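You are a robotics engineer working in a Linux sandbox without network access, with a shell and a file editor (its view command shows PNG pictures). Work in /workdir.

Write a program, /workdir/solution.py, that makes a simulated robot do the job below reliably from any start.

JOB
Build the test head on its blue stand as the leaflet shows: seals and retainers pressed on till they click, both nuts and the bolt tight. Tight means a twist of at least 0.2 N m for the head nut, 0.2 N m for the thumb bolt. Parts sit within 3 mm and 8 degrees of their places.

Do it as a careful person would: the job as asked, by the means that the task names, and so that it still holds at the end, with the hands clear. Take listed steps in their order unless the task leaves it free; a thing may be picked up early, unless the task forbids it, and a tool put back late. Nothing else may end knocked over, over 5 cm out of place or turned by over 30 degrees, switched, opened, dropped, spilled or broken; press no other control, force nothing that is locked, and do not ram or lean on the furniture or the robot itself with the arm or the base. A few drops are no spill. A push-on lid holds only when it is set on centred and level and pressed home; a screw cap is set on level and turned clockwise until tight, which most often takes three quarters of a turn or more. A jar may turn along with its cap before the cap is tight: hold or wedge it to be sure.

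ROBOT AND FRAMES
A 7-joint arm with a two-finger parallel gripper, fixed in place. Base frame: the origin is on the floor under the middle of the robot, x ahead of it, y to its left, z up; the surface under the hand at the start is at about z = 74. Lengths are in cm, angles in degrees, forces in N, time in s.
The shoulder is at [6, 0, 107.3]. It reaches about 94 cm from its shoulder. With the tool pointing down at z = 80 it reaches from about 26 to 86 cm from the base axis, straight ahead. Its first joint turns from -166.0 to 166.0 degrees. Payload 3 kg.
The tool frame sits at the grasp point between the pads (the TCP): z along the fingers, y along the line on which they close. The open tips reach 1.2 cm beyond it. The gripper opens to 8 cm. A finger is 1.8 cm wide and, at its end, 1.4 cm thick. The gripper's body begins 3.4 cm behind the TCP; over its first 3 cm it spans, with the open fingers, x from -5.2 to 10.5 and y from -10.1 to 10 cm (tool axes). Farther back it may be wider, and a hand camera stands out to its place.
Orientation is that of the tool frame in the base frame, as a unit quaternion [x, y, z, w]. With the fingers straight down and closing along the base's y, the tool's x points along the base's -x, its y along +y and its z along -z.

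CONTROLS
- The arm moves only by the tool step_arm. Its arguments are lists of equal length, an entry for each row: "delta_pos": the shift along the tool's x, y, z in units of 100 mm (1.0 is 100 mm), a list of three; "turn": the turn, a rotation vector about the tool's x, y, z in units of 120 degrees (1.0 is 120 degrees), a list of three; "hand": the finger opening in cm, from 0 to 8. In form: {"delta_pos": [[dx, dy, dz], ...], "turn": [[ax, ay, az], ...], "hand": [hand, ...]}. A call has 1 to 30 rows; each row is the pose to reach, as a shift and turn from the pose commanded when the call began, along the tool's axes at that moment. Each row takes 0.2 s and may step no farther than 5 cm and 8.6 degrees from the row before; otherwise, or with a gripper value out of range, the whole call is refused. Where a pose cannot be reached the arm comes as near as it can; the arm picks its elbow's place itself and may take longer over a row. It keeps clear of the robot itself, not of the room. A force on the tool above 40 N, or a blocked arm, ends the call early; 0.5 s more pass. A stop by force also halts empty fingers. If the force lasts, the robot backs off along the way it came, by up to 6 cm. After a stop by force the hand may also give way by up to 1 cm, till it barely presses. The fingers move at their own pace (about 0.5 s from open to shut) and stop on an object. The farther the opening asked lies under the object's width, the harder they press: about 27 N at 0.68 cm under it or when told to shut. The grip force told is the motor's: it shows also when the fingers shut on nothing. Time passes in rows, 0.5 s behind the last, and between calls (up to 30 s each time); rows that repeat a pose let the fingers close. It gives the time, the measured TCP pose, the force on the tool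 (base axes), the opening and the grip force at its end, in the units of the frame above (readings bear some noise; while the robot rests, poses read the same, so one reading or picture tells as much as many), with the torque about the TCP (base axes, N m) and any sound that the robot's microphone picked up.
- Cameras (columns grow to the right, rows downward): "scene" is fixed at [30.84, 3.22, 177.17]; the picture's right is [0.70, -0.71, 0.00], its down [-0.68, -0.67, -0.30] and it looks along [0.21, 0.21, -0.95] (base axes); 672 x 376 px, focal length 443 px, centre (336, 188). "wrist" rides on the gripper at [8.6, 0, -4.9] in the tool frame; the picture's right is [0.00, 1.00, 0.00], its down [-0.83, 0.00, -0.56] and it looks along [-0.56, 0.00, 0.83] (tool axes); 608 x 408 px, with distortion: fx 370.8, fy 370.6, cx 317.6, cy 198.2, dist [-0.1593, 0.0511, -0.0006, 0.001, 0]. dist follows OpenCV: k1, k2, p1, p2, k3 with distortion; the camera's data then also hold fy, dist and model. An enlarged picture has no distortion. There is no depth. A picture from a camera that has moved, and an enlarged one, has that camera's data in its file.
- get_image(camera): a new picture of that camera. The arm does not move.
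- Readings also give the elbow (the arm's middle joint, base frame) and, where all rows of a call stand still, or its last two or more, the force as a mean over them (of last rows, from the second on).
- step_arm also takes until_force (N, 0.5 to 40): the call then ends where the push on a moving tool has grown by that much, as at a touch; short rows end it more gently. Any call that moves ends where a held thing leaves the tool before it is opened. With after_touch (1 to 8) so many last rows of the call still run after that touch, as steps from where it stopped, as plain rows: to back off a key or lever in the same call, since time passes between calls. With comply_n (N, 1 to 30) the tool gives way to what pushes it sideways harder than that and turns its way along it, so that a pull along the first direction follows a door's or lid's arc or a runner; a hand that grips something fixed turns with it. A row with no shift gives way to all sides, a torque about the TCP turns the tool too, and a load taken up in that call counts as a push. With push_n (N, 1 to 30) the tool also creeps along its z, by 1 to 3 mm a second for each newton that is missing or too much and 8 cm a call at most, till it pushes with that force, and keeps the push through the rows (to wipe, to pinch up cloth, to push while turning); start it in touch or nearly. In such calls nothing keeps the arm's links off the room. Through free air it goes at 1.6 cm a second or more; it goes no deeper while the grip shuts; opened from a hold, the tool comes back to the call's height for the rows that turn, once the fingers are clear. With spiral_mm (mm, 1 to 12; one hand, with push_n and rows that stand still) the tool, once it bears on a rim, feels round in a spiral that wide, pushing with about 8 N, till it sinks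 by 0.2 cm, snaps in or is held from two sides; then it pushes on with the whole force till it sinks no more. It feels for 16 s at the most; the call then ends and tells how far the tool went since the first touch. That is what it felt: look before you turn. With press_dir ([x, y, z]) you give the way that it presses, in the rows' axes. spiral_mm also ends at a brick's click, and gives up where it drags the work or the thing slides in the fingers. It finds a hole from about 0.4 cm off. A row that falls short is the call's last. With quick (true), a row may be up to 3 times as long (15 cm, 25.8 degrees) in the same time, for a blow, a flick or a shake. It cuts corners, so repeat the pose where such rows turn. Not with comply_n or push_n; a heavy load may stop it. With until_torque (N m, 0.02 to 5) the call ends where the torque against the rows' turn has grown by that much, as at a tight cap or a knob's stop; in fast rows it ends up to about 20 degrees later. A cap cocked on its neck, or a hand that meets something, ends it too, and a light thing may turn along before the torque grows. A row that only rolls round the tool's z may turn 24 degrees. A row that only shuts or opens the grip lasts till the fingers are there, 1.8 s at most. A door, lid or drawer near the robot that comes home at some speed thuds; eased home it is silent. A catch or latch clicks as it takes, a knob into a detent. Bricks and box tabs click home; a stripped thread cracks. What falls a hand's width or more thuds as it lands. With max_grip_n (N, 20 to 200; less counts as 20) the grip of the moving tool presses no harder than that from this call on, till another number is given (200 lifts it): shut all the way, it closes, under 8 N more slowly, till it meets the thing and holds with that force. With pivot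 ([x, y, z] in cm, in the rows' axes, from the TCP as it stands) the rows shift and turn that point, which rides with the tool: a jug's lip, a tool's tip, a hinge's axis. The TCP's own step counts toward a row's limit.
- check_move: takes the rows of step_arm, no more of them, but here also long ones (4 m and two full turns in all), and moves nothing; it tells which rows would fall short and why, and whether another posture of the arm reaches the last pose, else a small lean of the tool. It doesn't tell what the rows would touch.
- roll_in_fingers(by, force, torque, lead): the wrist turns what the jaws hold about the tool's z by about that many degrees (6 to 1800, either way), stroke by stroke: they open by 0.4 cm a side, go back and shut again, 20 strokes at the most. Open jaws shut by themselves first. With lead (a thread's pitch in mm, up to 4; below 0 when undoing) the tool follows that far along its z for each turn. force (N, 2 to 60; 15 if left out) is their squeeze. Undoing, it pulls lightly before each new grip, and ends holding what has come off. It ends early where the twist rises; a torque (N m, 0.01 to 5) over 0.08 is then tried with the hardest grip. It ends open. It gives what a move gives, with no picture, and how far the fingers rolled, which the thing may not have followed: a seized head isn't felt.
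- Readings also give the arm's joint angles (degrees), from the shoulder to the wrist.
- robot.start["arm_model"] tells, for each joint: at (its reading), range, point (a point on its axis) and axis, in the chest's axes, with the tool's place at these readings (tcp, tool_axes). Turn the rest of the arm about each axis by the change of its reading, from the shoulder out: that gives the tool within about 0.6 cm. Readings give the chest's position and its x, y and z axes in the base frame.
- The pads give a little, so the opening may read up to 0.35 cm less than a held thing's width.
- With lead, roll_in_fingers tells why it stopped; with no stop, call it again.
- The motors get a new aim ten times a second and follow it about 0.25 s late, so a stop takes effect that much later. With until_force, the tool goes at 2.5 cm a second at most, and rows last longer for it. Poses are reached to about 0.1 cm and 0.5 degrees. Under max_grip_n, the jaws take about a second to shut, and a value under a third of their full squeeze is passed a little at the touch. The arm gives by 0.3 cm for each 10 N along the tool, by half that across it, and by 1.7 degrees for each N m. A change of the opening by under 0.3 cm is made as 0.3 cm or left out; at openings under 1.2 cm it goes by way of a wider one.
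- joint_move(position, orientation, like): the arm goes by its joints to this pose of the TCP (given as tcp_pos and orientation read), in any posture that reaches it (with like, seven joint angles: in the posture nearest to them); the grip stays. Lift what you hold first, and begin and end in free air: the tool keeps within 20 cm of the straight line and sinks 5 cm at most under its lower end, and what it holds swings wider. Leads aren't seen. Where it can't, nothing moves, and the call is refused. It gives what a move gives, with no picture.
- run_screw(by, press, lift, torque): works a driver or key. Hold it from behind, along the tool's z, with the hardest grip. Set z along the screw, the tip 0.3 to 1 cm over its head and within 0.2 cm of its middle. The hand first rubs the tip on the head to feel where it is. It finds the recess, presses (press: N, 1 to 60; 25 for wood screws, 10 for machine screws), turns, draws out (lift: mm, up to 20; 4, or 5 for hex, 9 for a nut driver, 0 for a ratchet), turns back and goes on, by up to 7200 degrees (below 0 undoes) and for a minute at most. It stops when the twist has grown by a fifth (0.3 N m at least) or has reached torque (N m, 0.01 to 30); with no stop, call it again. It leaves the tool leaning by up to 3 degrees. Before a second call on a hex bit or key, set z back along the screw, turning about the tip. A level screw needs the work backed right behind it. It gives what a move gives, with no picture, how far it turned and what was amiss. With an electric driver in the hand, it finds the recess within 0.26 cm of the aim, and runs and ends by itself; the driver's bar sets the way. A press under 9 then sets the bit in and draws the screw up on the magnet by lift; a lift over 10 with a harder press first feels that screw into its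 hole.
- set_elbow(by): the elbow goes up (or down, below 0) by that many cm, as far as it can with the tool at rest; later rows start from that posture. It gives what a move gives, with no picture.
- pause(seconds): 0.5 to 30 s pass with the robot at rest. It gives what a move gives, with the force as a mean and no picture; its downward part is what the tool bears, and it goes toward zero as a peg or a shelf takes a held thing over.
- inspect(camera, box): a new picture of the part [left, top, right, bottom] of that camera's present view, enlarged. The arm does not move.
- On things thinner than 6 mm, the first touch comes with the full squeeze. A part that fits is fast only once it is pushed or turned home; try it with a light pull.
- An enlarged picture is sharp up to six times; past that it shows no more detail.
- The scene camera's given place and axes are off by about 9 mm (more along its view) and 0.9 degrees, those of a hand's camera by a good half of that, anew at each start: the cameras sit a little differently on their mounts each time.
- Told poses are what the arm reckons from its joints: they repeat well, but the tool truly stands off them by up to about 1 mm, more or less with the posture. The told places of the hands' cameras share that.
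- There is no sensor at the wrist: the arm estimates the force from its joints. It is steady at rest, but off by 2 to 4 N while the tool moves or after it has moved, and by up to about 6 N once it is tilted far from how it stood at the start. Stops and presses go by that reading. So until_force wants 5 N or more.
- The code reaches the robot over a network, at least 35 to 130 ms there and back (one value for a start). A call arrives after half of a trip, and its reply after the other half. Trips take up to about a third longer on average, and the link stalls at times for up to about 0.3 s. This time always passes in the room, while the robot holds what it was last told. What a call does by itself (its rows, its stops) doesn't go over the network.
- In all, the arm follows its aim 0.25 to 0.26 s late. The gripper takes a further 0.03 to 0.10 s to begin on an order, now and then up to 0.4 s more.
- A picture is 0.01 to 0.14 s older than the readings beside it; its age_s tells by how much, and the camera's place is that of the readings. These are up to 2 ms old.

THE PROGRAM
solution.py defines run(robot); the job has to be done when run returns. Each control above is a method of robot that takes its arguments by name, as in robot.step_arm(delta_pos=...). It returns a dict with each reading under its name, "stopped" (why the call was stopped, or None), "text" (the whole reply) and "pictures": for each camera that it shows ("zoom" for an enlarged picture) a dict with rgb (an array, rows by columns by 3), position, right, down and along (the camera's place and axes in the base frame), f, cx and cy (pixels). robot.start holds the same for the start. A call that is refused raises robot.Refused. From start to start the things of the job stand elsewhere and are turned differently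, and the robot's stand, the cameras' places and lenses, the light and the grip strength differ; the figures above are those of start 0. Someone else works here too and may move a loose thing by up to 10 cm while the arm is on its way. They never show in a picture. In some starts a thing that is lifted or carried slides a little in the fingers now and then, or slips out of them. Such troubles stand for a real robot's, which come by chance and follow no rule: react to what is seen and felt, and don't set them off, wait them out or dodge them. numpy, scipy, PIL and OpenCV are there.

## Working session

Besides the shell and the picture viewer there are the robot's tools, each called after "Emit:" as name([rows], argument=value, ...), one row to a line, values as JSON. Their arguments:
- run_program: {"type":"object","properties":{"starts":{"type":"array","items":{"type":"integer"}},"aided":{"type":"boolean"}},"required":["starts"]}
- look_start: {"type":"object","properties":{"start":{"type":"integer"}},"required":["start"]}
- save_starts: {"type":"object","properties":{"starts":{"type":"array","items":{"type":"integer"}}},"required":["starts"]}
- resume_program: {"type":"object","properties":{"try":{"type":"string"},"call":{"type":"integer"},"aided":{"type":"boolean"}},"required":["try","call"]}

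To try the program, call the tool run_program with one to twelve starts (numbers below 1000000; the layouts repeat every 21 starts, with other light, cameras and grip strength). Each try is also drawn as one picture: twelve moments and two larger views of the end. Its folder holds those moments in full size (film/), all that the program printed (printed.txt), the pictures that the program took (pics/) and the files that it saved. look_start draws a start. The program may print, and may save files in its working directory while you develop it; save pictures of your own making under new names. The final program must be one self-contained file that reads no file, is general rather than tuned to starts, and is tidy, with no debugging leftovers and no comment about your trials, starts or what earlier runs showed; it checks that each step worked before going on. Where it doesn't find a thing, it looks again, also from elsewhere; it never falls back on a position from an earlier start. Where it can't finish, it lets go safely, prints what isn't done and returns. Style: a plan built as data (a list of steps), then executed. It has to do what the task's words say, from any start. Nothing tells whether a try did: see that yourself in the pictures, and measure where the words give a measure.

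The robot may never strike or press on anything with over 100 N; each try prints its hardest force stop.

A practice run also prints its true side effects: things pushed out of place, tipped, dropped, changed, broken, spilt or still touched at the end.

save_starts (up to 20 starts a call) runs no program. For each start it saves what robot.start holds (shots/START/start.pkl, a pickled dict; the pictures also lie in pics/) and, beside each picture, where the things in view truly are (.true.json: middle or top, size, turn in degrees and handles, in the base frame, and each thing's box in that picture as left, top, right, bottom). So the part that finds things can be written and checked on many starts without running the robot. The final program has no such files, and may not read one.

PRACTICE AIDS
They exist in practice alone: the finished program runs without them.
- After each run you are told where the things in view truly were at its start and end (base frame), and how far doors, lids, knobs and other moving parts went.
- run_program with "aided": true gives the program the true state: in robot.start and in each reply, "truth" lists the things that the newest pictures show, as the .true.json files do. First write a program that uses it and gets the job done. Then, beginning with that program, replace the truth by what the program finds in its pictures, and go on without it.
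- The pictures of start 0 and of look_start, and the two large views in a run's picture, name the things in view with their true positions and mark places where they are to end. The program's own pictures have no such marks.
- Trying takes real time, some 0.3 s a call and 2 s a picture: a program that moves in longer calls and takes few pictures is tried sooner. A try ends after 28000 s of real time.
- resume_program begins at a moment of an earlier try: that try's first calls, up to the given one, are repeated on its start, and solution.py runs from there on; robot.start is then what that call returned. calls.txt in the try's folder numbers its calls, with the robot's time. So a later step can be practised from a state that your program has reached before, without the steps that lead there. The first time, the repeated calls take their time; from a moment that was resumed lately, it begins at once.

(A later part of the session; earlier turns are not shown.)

```bash
cd /workdir; cat src/d_view.py src/e_arm.py
```

```text
# ---------------------------------------------------------------- fitting shapes to pictures

def nudged(frame, step):
    """The pose shifted by step[:3] and turned about its own origin by step[3:] (radians)."""
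    return pose(frame[:3, 3] + step[:3], spin(np.degrees(step[3:])) @ frame[:3, :3])


def offset(frame, base):
    """The step that nudges base onto frame."""
    return np.r_[frame[:3, 3] - base[:3, 3], np.radians(rotvec(frame[:3, :3] @ base[:3, :3].T))]


def stiffness(shift, turn, axes=np.eye(3)):
    """Weight of a pose known to within shift (cm) and turn (degrees) along the given axes."""
    sigma = np.r_[np.broadcast_to(shift, 3), np.radians(np.broadcast_to(turn, 3))]
    both = np.kron(np.eye(2), axes)
    return both @ np.diag(sigma ** -2.0) @ both.T


def disc(radius):
    return cv2.getStructuringElement(cv2.MORPH_ELLIPSE, (2 * int(np.clip(round(radius), 1, 40)) + 1,) * 2)


def grown(mask, radius):
    return cv2.dilate(mask.astype(np.uint8), disc(radius)) > 0


@dataclass
class Fit:
    pose: np.ndarray
    score: float = 0.0      # how much of the shape's edges the picture shows, 0 to 1
    weight: np.ndarray = field(default_factory=lambda: np.zeros((6, 6)))


@dataclass(eq=False)
class View:
    """A picture without distortion, and the pose of the camera that took it."""
    rgb: np.ndarray
    f: float
    centre: np.ndarray
    frame: np.ndarray
    tool: np.ndarray = None
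    hand: Shape = field(default_factory=Shape)
    screen: Shape = field(default_factory=Shape)    # what may stand between the camera and the thing looked for

    def __post_init__(self):
        self.size, self.maps = np.array(self.rgb.shape[1::-1]), {}

    @property
    def eye(self):
        return self.frame[:3, 3]

    @cached_property
    def tone(self):
        return cv2.GaussianBlur(np.log(self.rgb.astype(np.float32) + 20), (0, 0), 0.9)

    def hues(self, blur):
        """Two numbers for the colour of each pixel, whatever its brightness."""
        return -np.diff(np.log(cv2.GaussianBlur(self.rgb.astype(np.float32), (0, 0), max(1.0, blur)) + 4), axis=2)

    def coarse(self, point, size=0.019):
        """The picture shrunk, if need be, so that a pixel spans this size (cm) at the point."""
        share = self.pixel_size(point) / size
        if share > 0.9:
            return self
        rgb = cv2.resize(self.rgb, None, fx=share, fy=share, interpolation=cv2.INTER_AREA)
        return replace(self, rgb=rgb, f=self.f * share, centre=(self.centre + 0.5) * share - 0.5)

    def project(self, points):
        seen = apply(inv(self.frame), points)
        return self.centre + self.f * seen[..., :2] / np.maximum(seen[..., 2:], 0.5)

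    def holds(self, pixels, border=2):
        return ((pixels > border) & (pixels < self.size - 1 - border)).all(-1)

    def pixel_size(self, point):
        return max(1.0, (point - self.eye) @ self.frame[:3, 2]) / self.f

    def on_level(self, pixels, height):
        """Where the rays through these pixels meet a level plane."""
        flat = (np.asarray(pixels) - self.centre) / self.f
        rays = np.concatenate([flat, np.ones_like(flat[..., :1])], -1) @ self.frame[:3, :3].T
        return self.eye + rays * (height - self.eye[2]) / np.minimum(rays[..., 2:], -1e-3)

    def ground(self, height):
        """Where the ray through each pixel meets a level plane."""
        return self.on_level(np.stack(np.indices(self.size[::-1])[::-1], -1), height)

    def silhouette(self, shape):
        mask = np.zeros(self.size[::-1], np.uint8)
        for piece in shape.pieces():
            if ((piece - self.eye) @ self.frame[:3, 2]).max() > 0.5:
                corners = (self.project(piece) * 8).round().clip(-1e5, 1e5).astype(np.int32)
                cv2.fillConvexPoly(mask, cv2.convexHull(corners), 1, shift=3)
        return mask > 0

    def outline(self, shape, frame, spacing):
        """The shape's visible edge points, with their pixels and their normals in the picture."""
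        shape = shape.at(frame)
        points, tangents = shape.edges(self.eye, spacing * self.pixel_size(frame[:3, 3]))
        pixels = self.project(points)
        along = self.project(points + 0.01 * tangents) - pixels
        keep = self.holds(pixels) & (norm(along, axis=1) > 0.002 / self.pixel_size(frame[:3, 3]))
        keep[keep] = ~(shape + self.screen).hides(points[keep], self.eye)
        return points[keep], pixels[keep], unit(along[keep]) @ [[0, 1], [-1, 0]]

    def crossings(self, pixels, normals, reach):
        """The strongest edges across each point: their distances in pixels, their weights 0 to 1."""
        steps = np.arange(-reach - 2, reach + 3)
        line = pixels[:, None] + normals[:, None] * steps[:, None]
        sideways = (normals @ [[0, 1], [-1, 0]])[:, None]
        tones = sum(cv2.remap(self.tone, (line + s * sideways).astype(np.float32), None, cv2.INTER_LINEAR,
                              borderMode=cv2.BORDER_REPLICATE) for s in (-1.5, 0, 1.5)) / 3
        slope = norm(tones[:, 2:] - tones[:, :-2], axis=2) / 2
        left, middle, right = slope[:, :-2], slope[:, 1:-1], slope[:, 2:]
        strength = np.where((middle >= left) & (middle > right), middle, 0)
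        where = steps[2:-2] + 0.5 * (right - left) / np.maximum(2 * middle - left - right, 1e-6)
        best = np.argsort(-strength, axis=1)[:, :6]
        strength = np.take_along_axis(strength, best, 1)
        return np.take_along_axis(where, best, 1), strength ** 2 / (strength ** 2 + 0.025 ** 2)

    def slopes(self, points, pixels, normals, origin):
        """How far each edge point moves along its normal, for each way of nudging the pose."""
        depth = (points - self.eye) @ self.frame[:3, 2]
        across = np.c_[normals * self.f, -((pixels - self.centre) * normals).sum(1)] / depth[:, None]
        across = across @ self.frame[:3, :3].T
        return np.c_[across, np.cross(points - origin, across)]

    def edge_maps(self, cell):
        """For eight directions, how clearly an edge runs through each cell of so many pixels."""
        if cell not in self.maps:
            gx, gy = (cv2.Sobel(self.tone, -1, dx, 1 - dx, scale=1 / 8) for dx in (1, 0))
            xx, xy, yy = (cv2.blur((a * b).sum(2), (3, 3)) for a, b in ((gx, gx), (gx, gy), (gy, gy)))
            maps = []
            for turn in np.arange(8) * np.pi / 8:
                cos, sin = float(np.cos(turn)), float(np.sin(turn))
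                share = ((cos * cos * xx + 2 * cos * sin * xy + sin * sin * yy) / (xx + yy + 0.013 ** 2)) ** 2
                pooled = cv2.dilate(share, np.ones((cell | 1, cell | 1)))[::cell, ::cell]
                maps.append(cv2.GaussianBlur(pooled, (0, 0), 0.6))
            self.maps[cell] = np.array(maps)
        return self.maps[cell]

    def seek(self, shape, guesses, radius, grain, level=False):
        """Slides each guess over the picture, by up to radius (cm), to where its edges match best."""
        size = self.pixel_size(guesses[0][:3, 3])
        cell = max(1, round(grain / size))
        span = int(radius / size / cell) + 1
        maps = np.pad(self.edge_maps(cell), ((0, 0), (span, span + 1), (span, span + 1)))
        windows = np.lib.stride_tricks.sliding_window_view(maps, (2 * span + 1,) * 2, (1, 2))
        found = []
        for guess in guesses:
            points, pixels, normals = self.outline(shape, guess, max(4, 2 * cell))
            if len(points) < 8:
                continue
            column, row = np.round(pixels / cell).astype(int).T
            way = np.round(np.arctan2(normals[:, 1], normals[:, 0]) * 8 / np.pi).astype(int) % 8
            scores = windows[way, row, column].mean(0)
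            slide = (np.array(np.unravel_index(scores.argmax(), scores.shape))[::-1] - span) * cell
            middle = points.mean(0)
            if level:
                move = self.on_level(self.project(middle) + slide, middle[2]) - middle
            else:
                move = self.frame[:3, :2] @ slide * self.pixel_size(middle)
            found.append(Fit(shifted(guess, move), float(scores.max())))
        return sorted(found, key=lambda fit: -fit.score)

    def fit(self, shape, start, hold, prior=None, reach=0.15):
        """Draws the shape onto the picture's edges from up to reach (cm) away; hold ties it to prior."""
        prior = start if prior is None else prior
        result = Fit(start)
        first = np.clip(reach / self.pixel_size(start[:3, 3]), 3, 40)
        for span in (first, max(3, first / 2.5), 3):
            points, pixels, normals = self.outline(shape, result.pose, 4)
            if len(points) < 12:
                return Fit(result.pose)
            where, weights = self.crossings(pixels, normals, int(span) + 1)
            slopes = self.slopes(points, pixels, normals, result.pose[:3, 3])
            away, step = offset(result.pose, prior), np.zeros(6)
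            trust = min(1.0, 60 / len(points))
            for blur in np.geomspace(span / 2, max(0.9, span / 6), 8):
                shares = weights * np.exp(-0.5 * ((where - (slopes @ step)[:, None]) / blur) ** 2)
                support = shares.max(1)
                shares /= shares.sum(1, keepdims=True) + 0.15
                weight = (slopes.T * shares.sum(1)) @ slopes * trust
                step = np.linalg.solve(weight + hold, slopes.T @ (shares * where).sum(1) * trust - hold @ away)
            result = Fit(nudged(result.pose, step), support.mean(), weight)
        return result

    def explained(self, shape, frame, inside):
        """The share of the picture's edges within a mask that are edges of the shape."""
        if 'ridges' not in self.maps:
            gx, gy = (cv2.Sobel(self.tone, -1, dx, 1 - dx, scale=1 / 8) for dx in (1, 0))
            thin = cv2.Canny((gx * 2000).astype(np.int16), (gy * 2000).astype(np.int16), 20, 30, L2gradient=True)
            square = (gx ** 2 + gy ** 2).sum(2)
            self.maps['ridges'] = (thin > 0) * square / (square + 0.04 ** 2)
        drawn = np.zeros_like(inside)
        column, row = self.outline(shape, frame, 2)[1].round().astype(int).T
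        drawn[row, column] = True
        ridges = self.maps['ridges'] * inside
        return ridges[grown(drawn, 2)].sum() / (ridges.sum() + 1)


# ---------------------------------------------------------------- the arm

DOWN = np.diag([-1.0, 1.0, -1.0])   # fingers down, the camera on the side of -x
OPEN = 8.0


def upright(yaw, tilt=0.0):
    """Tool axes that close level; a tilt above 0 raises the camera."""
    return spin(Z * yaw) @ spin(Y * tilt) @ DOWN


class Chain:
    """The arm's joints: where they put the tool, and which angles reach a pose."""

    def __init__(self, start):
        model, chest = start['arm_model'], np.array(start['chest position'])
        self.zero, self.axes = np.array(model['at']), unit(np.array(model['axis']))
        self.points = np.array(model['point']) + chest
        self.tool = pose(np.array(model['tcp']) + chest, true_axes(np.array(model['tool_axes']).T))
        self.low, self.high = np.array(model['range']).T + np.array([[4], [-4]])

    def forward(self, joints):
        """For each row of angles: the tool's pose, and a point and the direction of each axis."""
        frames = np.tile(np.eye(4), (len(joints), 1, 1))
        points, axes = [], []
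        for point, axis, turn in zip(self.points, self.axes, (joints - self.zero).T):
            points.append(frames[:, :3, :3] @ point + frames[:, :3, 3])
            axes.append(frames[:, :3, :3] @ axis)
            link = np.tile(np.eye(4), (len(joints), 1, 1))
            link[:, :3, :3] = Rotation.from_rotvec(np.outer(turn, axis), degrees=True).as_matrix()
            link[:, :3, 3] = point - link[:, :3, :3] @ point
            frames = frames @ link
        return frames @ self.tool, np.stack(points, 1), np.stack(axes, 1)

    def solve(self, tools):
        """Angles that reach these poses with the elbow up, and how far each posture is from a limit."""
        tools = np.asarray(tools)
        wrists = tools[:, :3, 3] - 20 * tools[:, :3, 2]
        joints = np.tile([0.0, 20, 0, 110, 0, 50, 0], (len(tools), 1))
        joints[:, 0] = np.degrees(np.arctan2(wrists[:, 1], wrists[:, 0]))
        yaws = np.degrees(np.arctan2(tools[:, 1, 1], tools[:, 0, 1])) - 90
        joints[:, 6] = wrap(joints[:, 0] - yaws + 45) - 45
        for count in range(24):
            reached, points, axes = self.forward(joints)
            turn = Rotation.from_matrix(tools[:, :3, :3] @ reached[:, :3, :3].transpose(0, 2, 1))
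            error = np.c_[(tools - reached)[:, :3, 3] / 30, turn.as_rotvec()]
            if abs(error).max() < 1e-4:
                break
            slope = np.concatenate([np.cross(axes, reached[:, None, :3, 3] - points) / 30, axes], 2)
            slope[:, 2] = 0
            step = np.linalg.solve(slope @ slope.transpose(0, 2, 1) + 1e-3 * np.eye(7), slope @ error[..., None])
            step = np.degrees(step[..., 0])
            joints += step * np.minimum(1, 25 / (abs(step).max(1, keepdims=True) + 1e-9))
            joints[:, 6] = wrap(joints[:, 6] + 45) - 45
            joints[:, :6] = np.clip(joints[:, :6], self.low[:6] - 1, self.high[:6] + 1)
        room = np.minimum(joints - self.low, self.high - joints)
        room[:, 3] = np.minimum(room[:, 3], joints[:, 3] - 33)      # the arm is stretched out at 27
        room[:, 4] = np.maximum(joints[:, 5] - 12, 6 - abs(joints[:, 4]))   # a straight wrist can't lean sideways
        return joints, np.where(abs(error).max(1) < 1e-3, room.min(1), -1)


class Arm:
    """Moves the tool along rows of poses and keeps the latest readings."""

    def __init__(self, robot):
        self.robot, self.chain = robot, Chain(robot.start)
        self.opening = OPEN
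        self.holding = None     # the gap at which the fingers took what they carry
        self.snaps = 0          # how often something was heard to click home
        self.note(robot.start)

    def note(self, reply):
        self.tool = pose(reply['tcp_pos'], Rotation.from_quat(reply['orientation']).as_matrix())
        self.joints, self.gap = np.array(reply['joint angles']), reply['finger_gap']
        self.force, self.moment = np.array(reply['wrist_force']), np.array(reply['moment'])
        self.snaps += any(word in str(reply.get('heard')) for word in ('snap', 'click'))
        if self.holding and self.gap < self.holding - min(0.6, self.holding / 2):
            self.holding = None
            raise Slip('it slipped in the fingers')
        return reply

    def rows(self, steps, openings=None, **options):
        """One call of rows, each a pose in the axes of the tool as it is aimed now."""
        openings = np.broadcast_to(self.opening if openings is None else openings, len(steps))
        self.opening = float(np.clip(openings[-1], 0, OPEN))
        return self.note(self.robot.step_arm(
            delta_pos=[(step[:3, 3] / 10).tolist() for step in steps],
            turn=[(rotvec(step[:3, :3]) / 120).tolist() for step in steps],
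            hand=np.clip(openings, 0, OPEN).tolist(), **options))

    def follow(self, waypoints, pace=4.5, **options):
        """Goes through the waypoints by at most pace (cm) a row; the reply tells of a stop."""
        track = [self.tool]
        for point in waypoints:
            last = track[-1]
            turn = norm(rotvec(point[:3, :3] @ last[:3, :3].T))
            count = int(max(norm(point[:3, 3] - last[:3, 3]) / pace, turn / 7.5)) + 1
            track += [between(last, point, (k + 1) / count) for k in range(count)]
        aim, track = track[0], track[1:]
        while track:
            count = 1
            while count < min(30, len(track)) and norm(rotvec(track[count][:3, :3] @ aim[:3, :3].T)) < 150:
                count += 1
            reply = self.rows([inv(aim) @ point for point in track[:count]], **options)
            aim, track = track[count - 1], track[count:]
            if reply['stopped'] or norm(aim[:3, 3] - self.tool[:3, 3]) > 1.5:
                break
        return reply

    def grip(self, opening, **options):
        """Sets the fingers, with the tool at rest."""
        return self.rows([np.eye(4)], opening, **options)

    def take_posture(self, tool):
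        """Brings the elbow back up over the arm, with the tool at this pose."""
        joints, room = self.chain.solve([tool])
        if room[0] >= 0:
            try:
                self.note(self.robot.joint_move(position=tool[:3, 3].tolist(), like=joints[0].tolist(),
                                                orientation=Rotation.from_matrix(tool[:3, :3]).as_quat().tolist()))
            except self.robot.Refused:
                pass
```

```bash
cd /workdir; cat src/f_scene.py src/g_eye.py src/h_parts_finding.py
```

```text
# ---------------------------------------------------------------- what stands where, and ways round it

class Scene:
    """The things on the bench, as far as they are known."""
    HALF = 120

    def __init__(self):
        self.things = []
        self.stand = self.board = self.leaflet = None
        self.hues = []          # the colours of the bench and of the board
        self.bare = np.zeros((2 * self.HALF,) * 2, bool)    # the square centimetres where bench has been seen
        self.footings = []      # points at which things have been seen to stand

    def add(self, kind, frame, loose=True):
        self.things.append(Thing(kind, frame, loose))
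        return self.things[-1]

    def remove(self, thing):
        self.things = [other for other in self.things if other is not thing]

    def loose(self, kind=None):
        return [thing for thing in self.things if thing.loose and kind in (None, thing.kind)]

    def assembly(self):
        """The stand and the parts that are built in."""
        return [thing for thing in self.things if not thing.loose and thing not in (self.board, self.leaflet)]

    def floor(self, points):
        """The height of the level surface under each point."""
        height = np.full(points.shape[:-1], BENCH)
        for thing in self.things:
            if thing.kind.decks and not thing.loose:
                x, y, _ = np.moveaxis(apply(inv(thing.pose), points), -1, 0)
                for mid_x, mid_y, half_x, half_y, top in thing.kind.decks:
                    height[(abs(x - mid_x) < half_x) & (abs(y - mid_y) < half_y)] = thing.pose[2, 3] + top
        return height

    def meeting(self, eye, point):
        """Where the line from the eye through the point comes down to just over the floor."""
        line = point + np.outer(np.arange(BENCH + 9, BENCH, -0.1) - point[2], (eye - point) / (eye - point)[2])
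        return line[np.argmax(line[:, 2] < self.floor(line) + 0.55)]

    def cells(self, points):
        """Indices of the square centimetres under these points."""
        return tuple(np.clip(points[:, :2].round() + self.HALF, 0, 2 * self.HALF - 1).astype(int).T)

    def solid(self):
        """The square centimetres that must be bench, as they lie between things that stood on it."""
        rim = cv2.convexHull(np.array(self.cells(np.array(self.footings))[::-1], np.int32).T.copy())
        return cv2.fillConvexPoly(np.zeros(self.bare.shape, np.uint8), rim, 1)

    def spots(self, near, radius):
        """Free places on the bench that the arm reaches with ease, each with a cost; the best first."""
        free = cv2.morphologyEx(self.bare.astype(np.uint8), cv2.MORPH_CLOSE, disc(1))
        for thing in self.things:
            free[self.cells(thing.skin)] = 0
        room = cv2.distanceTransform(free, cv2.DIST_L2, 5)
        doubt = cv2.distanceTransform(1 - cv2.erode(self.solid(), disc(radius / 2)), cv2.DIST_L2, 5)
        points = np.argwhere((room > radius + 2) & (doubt < 20)) - self.HALF
        points = np.c_[points, np.full(len(points), BENCH)]
        costs = (norm(points - near, axis=1) / 40 + np.maximum(0, radius + 8 - room[self.cells(points)]) / 3
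                 + np.maximum(0, abs(norm(points[:, :2], axis=1) - 56) - 9) / 4 + doubt[self.cells(points)] / 5)
        found = []
        while len(points) and len(found) < 8:
            found.append((points[costs.argmin()], costs.min()))
            apart = norm(points - found[-1][0], axis=1) > 5
            points, costs = points[apart], costs[apart]
        return found

    def screen(self, eye, point, radius, *skipped):
        """The things that may hide some of what lies within radius of the point."""
        way, found = unit(eye - point), Shape()
        for thing in self.things:
            if thing not in skipped:
                skin = thing.skin - point
                ahead = skin @ way
                if (norm(skin - np.outer(ahead, way), axis=1)[ahead > -radius] < radius + 0.5).any():
                    found += thing.shape
        return found


class Obstacles:
    """Tells how far the hand keeps from a set of things and from the bench."""
    FAR = 2.5

    def __init__(self, scene, *skipped, floor=True, aim=None):
        self.floor = scene.floor if floor else lambda points: 0
        special = {aim: (0, 0.2), scene.leaflet: (0.4, 0.4)}
        found = [(thing.skin, special.get(thing, (0.1, 0.55) if thing.loose else (0, 0)))
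                 for thing in scene.things if thing not in skipped]
        if scene.board in scene.things:
            found.append((apply(scene.board.pose, BOARD_PEGS.skin()), (0.12, 0.12)))
        self.skins, self.margins = zip(*found, (-Z[None] * 100, (0, 0)))    # margins: for the fingers, for the body
        self.lows = np.array([skin.min(0) for skin in self.skins]) - self.FAR - 1
        self.highs = np.array([skin.max(0) for skin in self.skins]) + self.FAR + 1

    def clearance(self, hand, tool):
        """The least distance of a shape of hulls, riding on the tool, from anything; FAR at most."""
        placed = hand.at(tool).solids
        corners = [apply(frame, solid.corners) for solid, frame in placed]
        every = np.concatenate(corners)
        least = min(self.FAR, (every[:, 2] - self.floor(every)).min())
        for (solid, frame), box in zip(placed, corners):
            low, high, body = box.min(0), box.max(0), int(solid.corners[:, 2].max() < -3)
            for index in np.flatnonzero(((high > self.lows) & (low < self.highs)).all(1)):
                skin, margin = self.skins[index], self.margins[index][body]
                reach = max(least, 0) + margin
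                near = skin[((skin > low - reach) & (skin < high + reach)).all(1)]
                if len(near):
                    least = min(least, solid.distances(apply(inv(frame), near)).min() - margin)
        return least

    def along(self, hand, waypoints, enough=0.0):
        """The least clearance on the way through the waypoints; gives up once it is below enough."""
        least = self.clearance(hand, waypoints[0])
        for a, b in zip(waypoints, waypoints[1:]):
            length = norm(b[:3, 3] - a[:3, 3]) + norm(rotvec(b[:3, :3] @ a[:3, :3].T)) / 5
            count = int(length / 1.2) + 1
            for k in range(count):
                if least < enough:
                    return least
                least = min(least, self.clearance(hand, between(a, b, (k + 1) / count)))
        return least


class Mover:
    """Takes the hand, and what it holds, round the things of the scene."""

    def __init__(self, arm, scene):
        self.arm, self.scene = arm, scene

    def route(self, goal, hand, obstacles):
        """Waypoints up, across and down to the goal, no higher than is needed; or None."""
        arm, start = self.arm, self.arm.tool
        needed = [min(0.6, obstacles.clearance(hand, end) - 0.12) for end in (start, goal)]
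        lower, upper = sorted((start[2, 3], goal[2, 3]))
        heights = [(start[2, 3], goal[2, 3])] + [(max(start[2, 3], h), max(goal[2, 3], h)) for h in
                                                 np.r_[lower + 3:upper:4, upper + np.array([0, 2, 4, 7, 10, 14, 20, 27])]]
        for first, last in heights:
            ends = [shifted(start, Z * (first - start[2, 3])), shifted(goal, Z * (last - goal[2, 3]))]
            joints, room = arm.chain.solve(ends)
            if room[1] < 0:
                continue
            joints[0, 6] = arm.joints[6] + wrap(joints[0, 6] - arm.joints[6])
            shares = np.linspace(0, 1, int(abs(joints[1] - joints[0]).max() / 12) + 2)
            across = arm.chain.forward(joints[0] + np.outer(shares, joints[1] - joints[0]))[0]
            errors = offset(ends[0], across[0]), offset(ends[1], across[-1])
            across = [nudged(point, (1 - share) * errors[0] + share * errors[1]) for point, share in zip(across, shares)]
            free = min(1.2, *[max(0.6, obstacles.clearance(hand, end)) - 0.12 for end in (start, goal)])
            free = free if (first, last) == heights[0] else 1.2
            if (obstacles.along(hand, across, free) >= free
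                    and obstacles.along(hand, [start, ends[0]], needed[0]) >= needed[0]
                    and obstacles.along(hand, [ends[1], goal], needed[1]) >= needed[1]):
                return across
        return None

    def go(self, goal, load=None, opening=None):
        """Brings the tool to the goal; load is the thing in the fingers, with its pose in tool axes."""
        arm = self.arm
        opening = arm.opening if opening is None else opening
        hand = BODY + fingers(arm.gap)
        if load:
            hand += Shape((load.kind.shape.wrapping(), load.pose))
        elif abs(opening - arm.gap) > 0.2:
            hand += fingers(opening)
        obstacles = Obstacles(self.scene, load)
        found = self.route(goal, hand, obstacles)
        if not found:
            raise Trouble('there is no free way for the hand')
        arm.opening = opening
        stopped = arm.follow(found + [goal])['stopped']
        if abs(arm.joints[2]) > 20 and not (stopped or load) and obstacles.clearance(hand, goal) > 2:
            arm.take_posture(goal)
        if stopped or norm(arm.tool[:3, 3] - goal[:3, 3]) > 1:
            raise Trouble(f'the hand did not get through ({stopped})')


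# ---------------------------------------------------------------- the wrist camera

class Eye:
    """Takes pictures with the wrist camera and knows how that truly sits on its mount."""

    def __init__(self, arm, scene):
        self.arm, self.scene = arm, scene
        self.lens = arm.robot.start['pictures']['wrist']
        self.correction = np.eye(4)

    def aim(self, target, yaw, tilt, distance, share=0.0):
        """The tool pose that shows the target from that far, share of a focal length over the middle."""
        camera = pose(target, upright(yaw, tilt) @ MOUNT[:3, :3]) @ pose(-unit(Z - Y * share) * distance)
        return camera @ inv(MOUNT)

    def box(self, points):
        """The part of the camera's own picture that holds these points."""
        lens, size = self.lens, np.array(self.lens['rgb'].shape[1::-1])
        if points is None:
            return [0, 0, *size.tolist()]
        seen = apply(inv(self.arm.tool @ MOUNT @ self.correction), points)
        flat = np.clip(seen[:, :2] / np.maximum(seen[:, 2:], 1), -1.2, 1.2)
        square = (flat ** 2).sum(1, keepdims=True)
        flat *= 1 + lens['dist'][0] * square + lens['dist'][1] * square ** 2
        pixels = np.clip(flat * lens['f'] + (lens['cx'], lens['cy']), 0, size)
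        low, high = pixels.min(0), pixels.max(0)
        half = size / 2 * np.clip(((high - low + 6) / size).max(), 1 / 6, 1)
        middle = np.clip((low + high) / 2, half, size - half)
        return np.r_[middle - half, middle + half].round().astype(int).tolist()

    def view(self, points=None):
        """A new picture, enlarged as far as these points allow."""
        picture = self.arm.robot.inspect(camera='wrist', box=self.box(points))['pictures']['zoom']
        told = pose(picture['position'], true_axes(np.c_[picture['right'], picture['down'], picture['along']]))
        tool = told @ inv(MOUNT)
        hand = fingers(self.arm.gap).at(tool)
        centre = np.array([picture['cx'], picture['cy']]) - 0.5
        return View(picture['rgb'], picture['f'], centre, told @ self.correction, tool, hand, hand)

    def place(self, view):
        """Gives an earlier picture the camera's pose as it is known now."""
        view.frame = view.tool @ MOUNT @ self.correction
        return view

    def calibrate(self, views, stand):
        """Finds the camera's pose on its mount, and the stand's, from pictures of the stand."""
        for reach in (0.5, 0.15, 0.08):
            sightings = []
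            for view in map(self.place, views):
                start = view.seek(STAND, [stand.pose], 4 * reach, reach / 4)[0].pose
                fit = view.fit(STAND, start, stiffness(1, 2), reach=reach)
                if fit.score > 0.35:
                    spread_ = inv(fit.weight + stiffness(5, 10)) + inv(stiffness(0.04, 0.06))
                    sightings.append((view.tool @ MOUNT, inv(view.frame) @ fit.pose, np.linalg.cholesky(inv(spread_)).T))
            if len(sightings) < 3:
                raise Trouble('the stand is not seen clearly enough')
            level = pose((*stand.pose[:2, 3], BENCH), spin(Z * heading(stand.pose[:3, 0])))

            def residuals(steps):
                camera, where = nudged(np.eye(4), steps[:6]), nudged(level, steps[6:])
                errors = [root @ offset(told @ camera @ seen, where) for told, seen, root in sightings]
                return np.r_[np.concatenate(errors), steps / (0.5, 0.5, 0.8, 0.01, 0.01, 0.01, 9, 9, 0.02, 5e-4, 5e-4, 1)]

            result = least_squares(residuals, np.zeros(12), loss='soft_l1', f_scale=2)
            self.correction, stand.pose = nudged(np.eye(4), result.x[:6]), nudged(level, result.x[6:])
        return result


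# ---------------------------------------------------------------- telling parts in pictures

GREY = np.array([-0.06, -0.18])     # the hue of grey things, from that of the bench
SHADE = np.array([0.04, 0.04])      # how much warmer a surface may look in the shade
TINTS = {'red': (-15, 25), 'orange': (25, 60), 'brass': (60, 108), 'green': (115, 175)}
SEARCHES = (('orange', 2, [CARRIERS]), ('grey', 25, [HEADS]), ('red', 1.2, [SPRINGS]), ('green', 0.4, [SEALS]),
            ('brass', 0.9, [SEATS, NUTS]), ('grey', 0.35, [RETAINERS, CAPS, EXHAUST, INTAKE, BOLTS, SEATS]))


def around(points, margin):
    return (np.reshape(points, (-1, 1, 3)) + margin * np.r_[np.eye(3), -np.eye(3)]).reshape(-1, 3)


def outlines(mask, gap):
    """The outlines of a mask's patches, with gaps of so many pixels closed."""
    closed = cv2.morphologyEx(mask.astype(np.uint8), cv2.MORPH_CLOSE, disc(gap / 2))
    return cv2.findContours(closed, cv2.RETR_EXTERNAL, cv2.CHAIN_APPROX_NONE)[0]


def layers(scene, view, near):
    """What each pixel shows: a mask for each colour, for bench and for parts, and how light it is."""
    if 'layers' not in view.maps:
        size = view.pixel_size(near)
        hue, light = view.hues(0.04 / size), view.tone[..., 1]
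        bench, board = (np.minimum(norm(hue - own, axis=2), norm(hue - own - SHADE, axis=2)) < 0.07 for own in scene.hues)
        plain, width = (bench | board).astype(np.float32), (int(5 / size) | 1,) * 2
        usual = (cv2.blur(light * plain, width) + 1e-3 * np.median(light)) / (cv2.blur(plain, width) + 1e-3)
        odd = (plain == 0) | (light > usual + 0.3) | (light < usual - 0.75)
        odd = cv2.morphologyEx(odd.astype(np.uint8), cv2.MORPH_OPEN, disc(0.1 / size))
        tint = hue - scene.hues[0] - GREY
        way, strong = np.degrees(np.arctan2(tint[..., 1], tint[..., 0])), norm(tint, axis=2) > 0.42
        found = {name: strong & (way > low) & (way <= high) for name, (low, high) in TINTS.items()}
        found['coloured'] = np.any(list(found.values()), axis=0)
        found['grey'] = (odd > 0) & ~grown(found['coloured'], 0.05 / size)
        gaps = 1 - cv2.morphologyEx(odd, cv2.MORPH_CLOSE, disc(0.12 / size))
        _, labels, facts, _ = cv2.connectedComponentsWithStats(gaps, connectivity=4)
        found['part'] = (gaps == 0) | (facts[:, cv2.CC_STAT_AREA] * size ** 2 < 4)[labels]
        view.maps['layers'] = dict(found, bench=bench & (odd == 0), board=board & (odd == 0), light=light - usual)
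    return view.maps['layers']


def looks(scene, view, kind, near):
    """The picture and the shape to fit; a spring's coils are painted over, which leaves a plain outline."""
    if kind is not SPRINGS:
        return view, kind.shape
    if 'painted' not in view.maps:
        springs = outlines(layers(scene, view, near)['red'], 1.1 / view.pixel_size(near))
        view.maps['painted'] = replace(view, rgb=cv2.drawContours(view.rgb.copy(), springs, -1, (200, 0, 0), -1))
    view.maps['painted'].screen = view.screen
    return view.maps['painted'], SPRING_OUTLINE


def patches(view, mask, area):
    """The thickest point, over the bench, of each patch of at least this area (cm2); the thickest first."""
    found = []
    for outline in outlines(cv2.morphologyEx(mask.astype(np.uint8), cv2.MORPH_OPEN, np.ones((2, 2))), 3):
        if cv2.contourArea(outline) < 12:
            continue
        depth = cv2.distanceTransform(cv2.drawContours(np.zeros(mask.shape, np.uint8), [outline], -1, 1, -1),
                                      cv2.DIST_L2, 3)
        pixel = np.argwhere(depth > 0.85 * depth.max())[:, ::-1]
        pixel = pixel[norm(pixel - pixel.mean(0), axis=1).argmin()]
        point = view.on_level(pixel, BENCH + 1)
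        size = view.pixel_size(point)
        if (depth > 0).sum() * size ** 2 > area and depth.max() * size > 0.27 and view.holds(pixel, 2 * depth.max()):
            found.append((depth.max(), point))
    return [point for _, point in sorted(found, key=lambda patch: -patch[0])]


def rests(kind, lean):
    """The turns in which a part of this kind may lie at this lean."""
    count = 1 if kind.round and lean % 180 == 0 else int(np.clip(kind.size * 6, 12, 60))
    sides = (0,) if kind.round or not lean else (0, 180, 90, 270) if lean < 90 else (180,)
    return [spin(Z * yaw) @ spin(X * lean) @ spin(Z * side) for yaw in np.arange(count) * 360 / count for side in sides]


def settled(scene, view, kind, frame):
    """The poses, along the line of sight from this one, in which the part rests on what is under it."""
    skin = apply(frame, kind.shape.skin())
    skin = skin[np.argsort(skin[:, 2])[(np.linspace(0, 0.99, 250) ** 2 * len(skin)).astype(int)]]
    way = unit(skin.mean(0) - view.eye)
    moves = np.outer(np.arange(-1.4, 1.4, 0.025), way / -way[2])
    points = skin + moves[:, None]
    gaps = (points[..., 2] - scene.floor(points)).min(1)
    found = [shifted(frame, move) for move in moves[:-1][(gaps[:-1] >= 0) & (gaps[1:] < 0)]]
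    for height in np.unique(scene.floor(skin)):
        drop = skin[:, 2].min() - height
        if abs(drop) < 1 and all(abs(frame[2, 3] - drop - other[2, 3]) > 0.15 for other in found):
            found.append(shifted(frame, way / -way[2] * drop))
    return found or [frame]


def likeness(scene, view, kind, fit):
    """How well a picture bears out a fit, by edges, by the patch that it fills and by colour; 0 to 1."""
    at = fit.pose[:3, 3]
    seen, size = layers(scene, view, at), view.pixel_size(at)
    if view.maps.get('screened', (None,))[0] is not view.screen:
        view.maps['screened'] = view.screen, grown(view.silhouette(view.screen), 0.15 / size)
    whole, clear = view.silhouette(kind.shape.at(fit.pose)), ~view.maps['screened'][1]
    inside = whole & clear if (whole & clear).sum() > 0.3 * whole.sum() else whole
    if inside.sum() < 50:
        return 0.0
    beside = grown(whole, 0.45 / size) & ~whole & clear
    painted, shape = looks(scene, view, kind, at)
    explained = painted.explained(shape, fit.pose, grown(whole, 0.1 / size) & (inside | beside))
    if kind.colour in TINTS:
        glaring = kind.colour == 'brass' and np.median(seen['light'][inside]) > 0.2
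        colour = min(1, 0.45 + 2.5 * seen[kind.colour][inside].mean() + 0.4 * glaring)
    else:
        colour = min(1, 1.35 - seen['coloured'][inside].mean())
        thick = view.silhouette(Shape(slab(1.4, 1.4, -1, 1)).at(fit.pose @ pose(kind.thickest))) if kind.shank else whole
        for zone, name in ((inside & thick, kind.colour), (inside & ~thick, kind.shank)):
            if zone.sum() > 30:
                light = np.median(seen['light'][zone])
                colour *= np.clip(0.6 - light if name == 'black' else 1.5 + light, 0.55, 1)
    alone = 1 - seen['part'][beside].sum() / (beside.sum() + 0.3 * whole.sum())
    return np.sqrt(fit.score * explained * alone) * seen['part'][inside].mean() ** 0.25 * colour


def fit_resting(scene, view, kind, guesses, radius, tries=1):
    """The best fit of a part that rests near one of these poses."""
    grain = max(0.05, radius / 14, kind.size / 40 * (len(guesses) > 1))
    painted, shape = looks(scene, view, kind, guesses[0][:3, 3])
    best, axes = Fit(guesses[0]), []
    for found in painted.seek(shape, guesses, radius, grain, level=True):
        if len(axes) == tries or any(angle(found.pose[:3, 0], axis) < min(40, 100 / kind.size) for axis in axes):
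            continue
        axes.append(found.pose[:3, 0])
        level = abs(found.pose[2, 2]) > 0.9998
        hold = stiffness((1, 1, 0.03), (0.2, 0.2, 10)) if level else stiffness((1, 1, 0.05 * kind.size), 12)
        rough = painted.fit(shape, found.pose, hold, reach=max(2 * grain, 0.1 if level else 0.25))
        for start in settled(scene, view, kind, rough.pose):
            fit = painted.fit(shape, start, hold + stiffness((9, 9, 0.05), 90), reach=0.08)
            propped = abs(fit.pose[2, 2]) > 0.1     # neither level nor on its side, which is rare
            fit.score = likeness(scene, view, kind, fit) * (1 if level or kind.size > 4 else 0.82 if propped else 0.96)
            best = fit if fit.score > best.score else best
    return best


def identify(scene, view, kind, point):
    """The best fit of a part of this kind, in any way it may lie, whose thickest place is seen at the point."""
    radius = 0.25 + 0.5 * min(kind.size, 6) if kind.core is None else 1.3
    pixel, best = view.project(point), Fit(pose(point))
    for floor in np.unique(scene.floor(around(point, 0.9))):
        for lean in kind.leans:
            guesses = []
            for turn in rests(kind, lean):
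                height = -((kind.shape.skin() - kind.thickest) @ turn[2]).min()
                guesses.append(pose(view.on_level(pixel, floor + height) - turn @ kind.thickest, turn))
            fit = fit_resting(scene, view, kind, guesses, radius, 4 if lean == 90 and kind.size < 3 else 2)
            best = fit if fit.score > best.score else best
    return best
```

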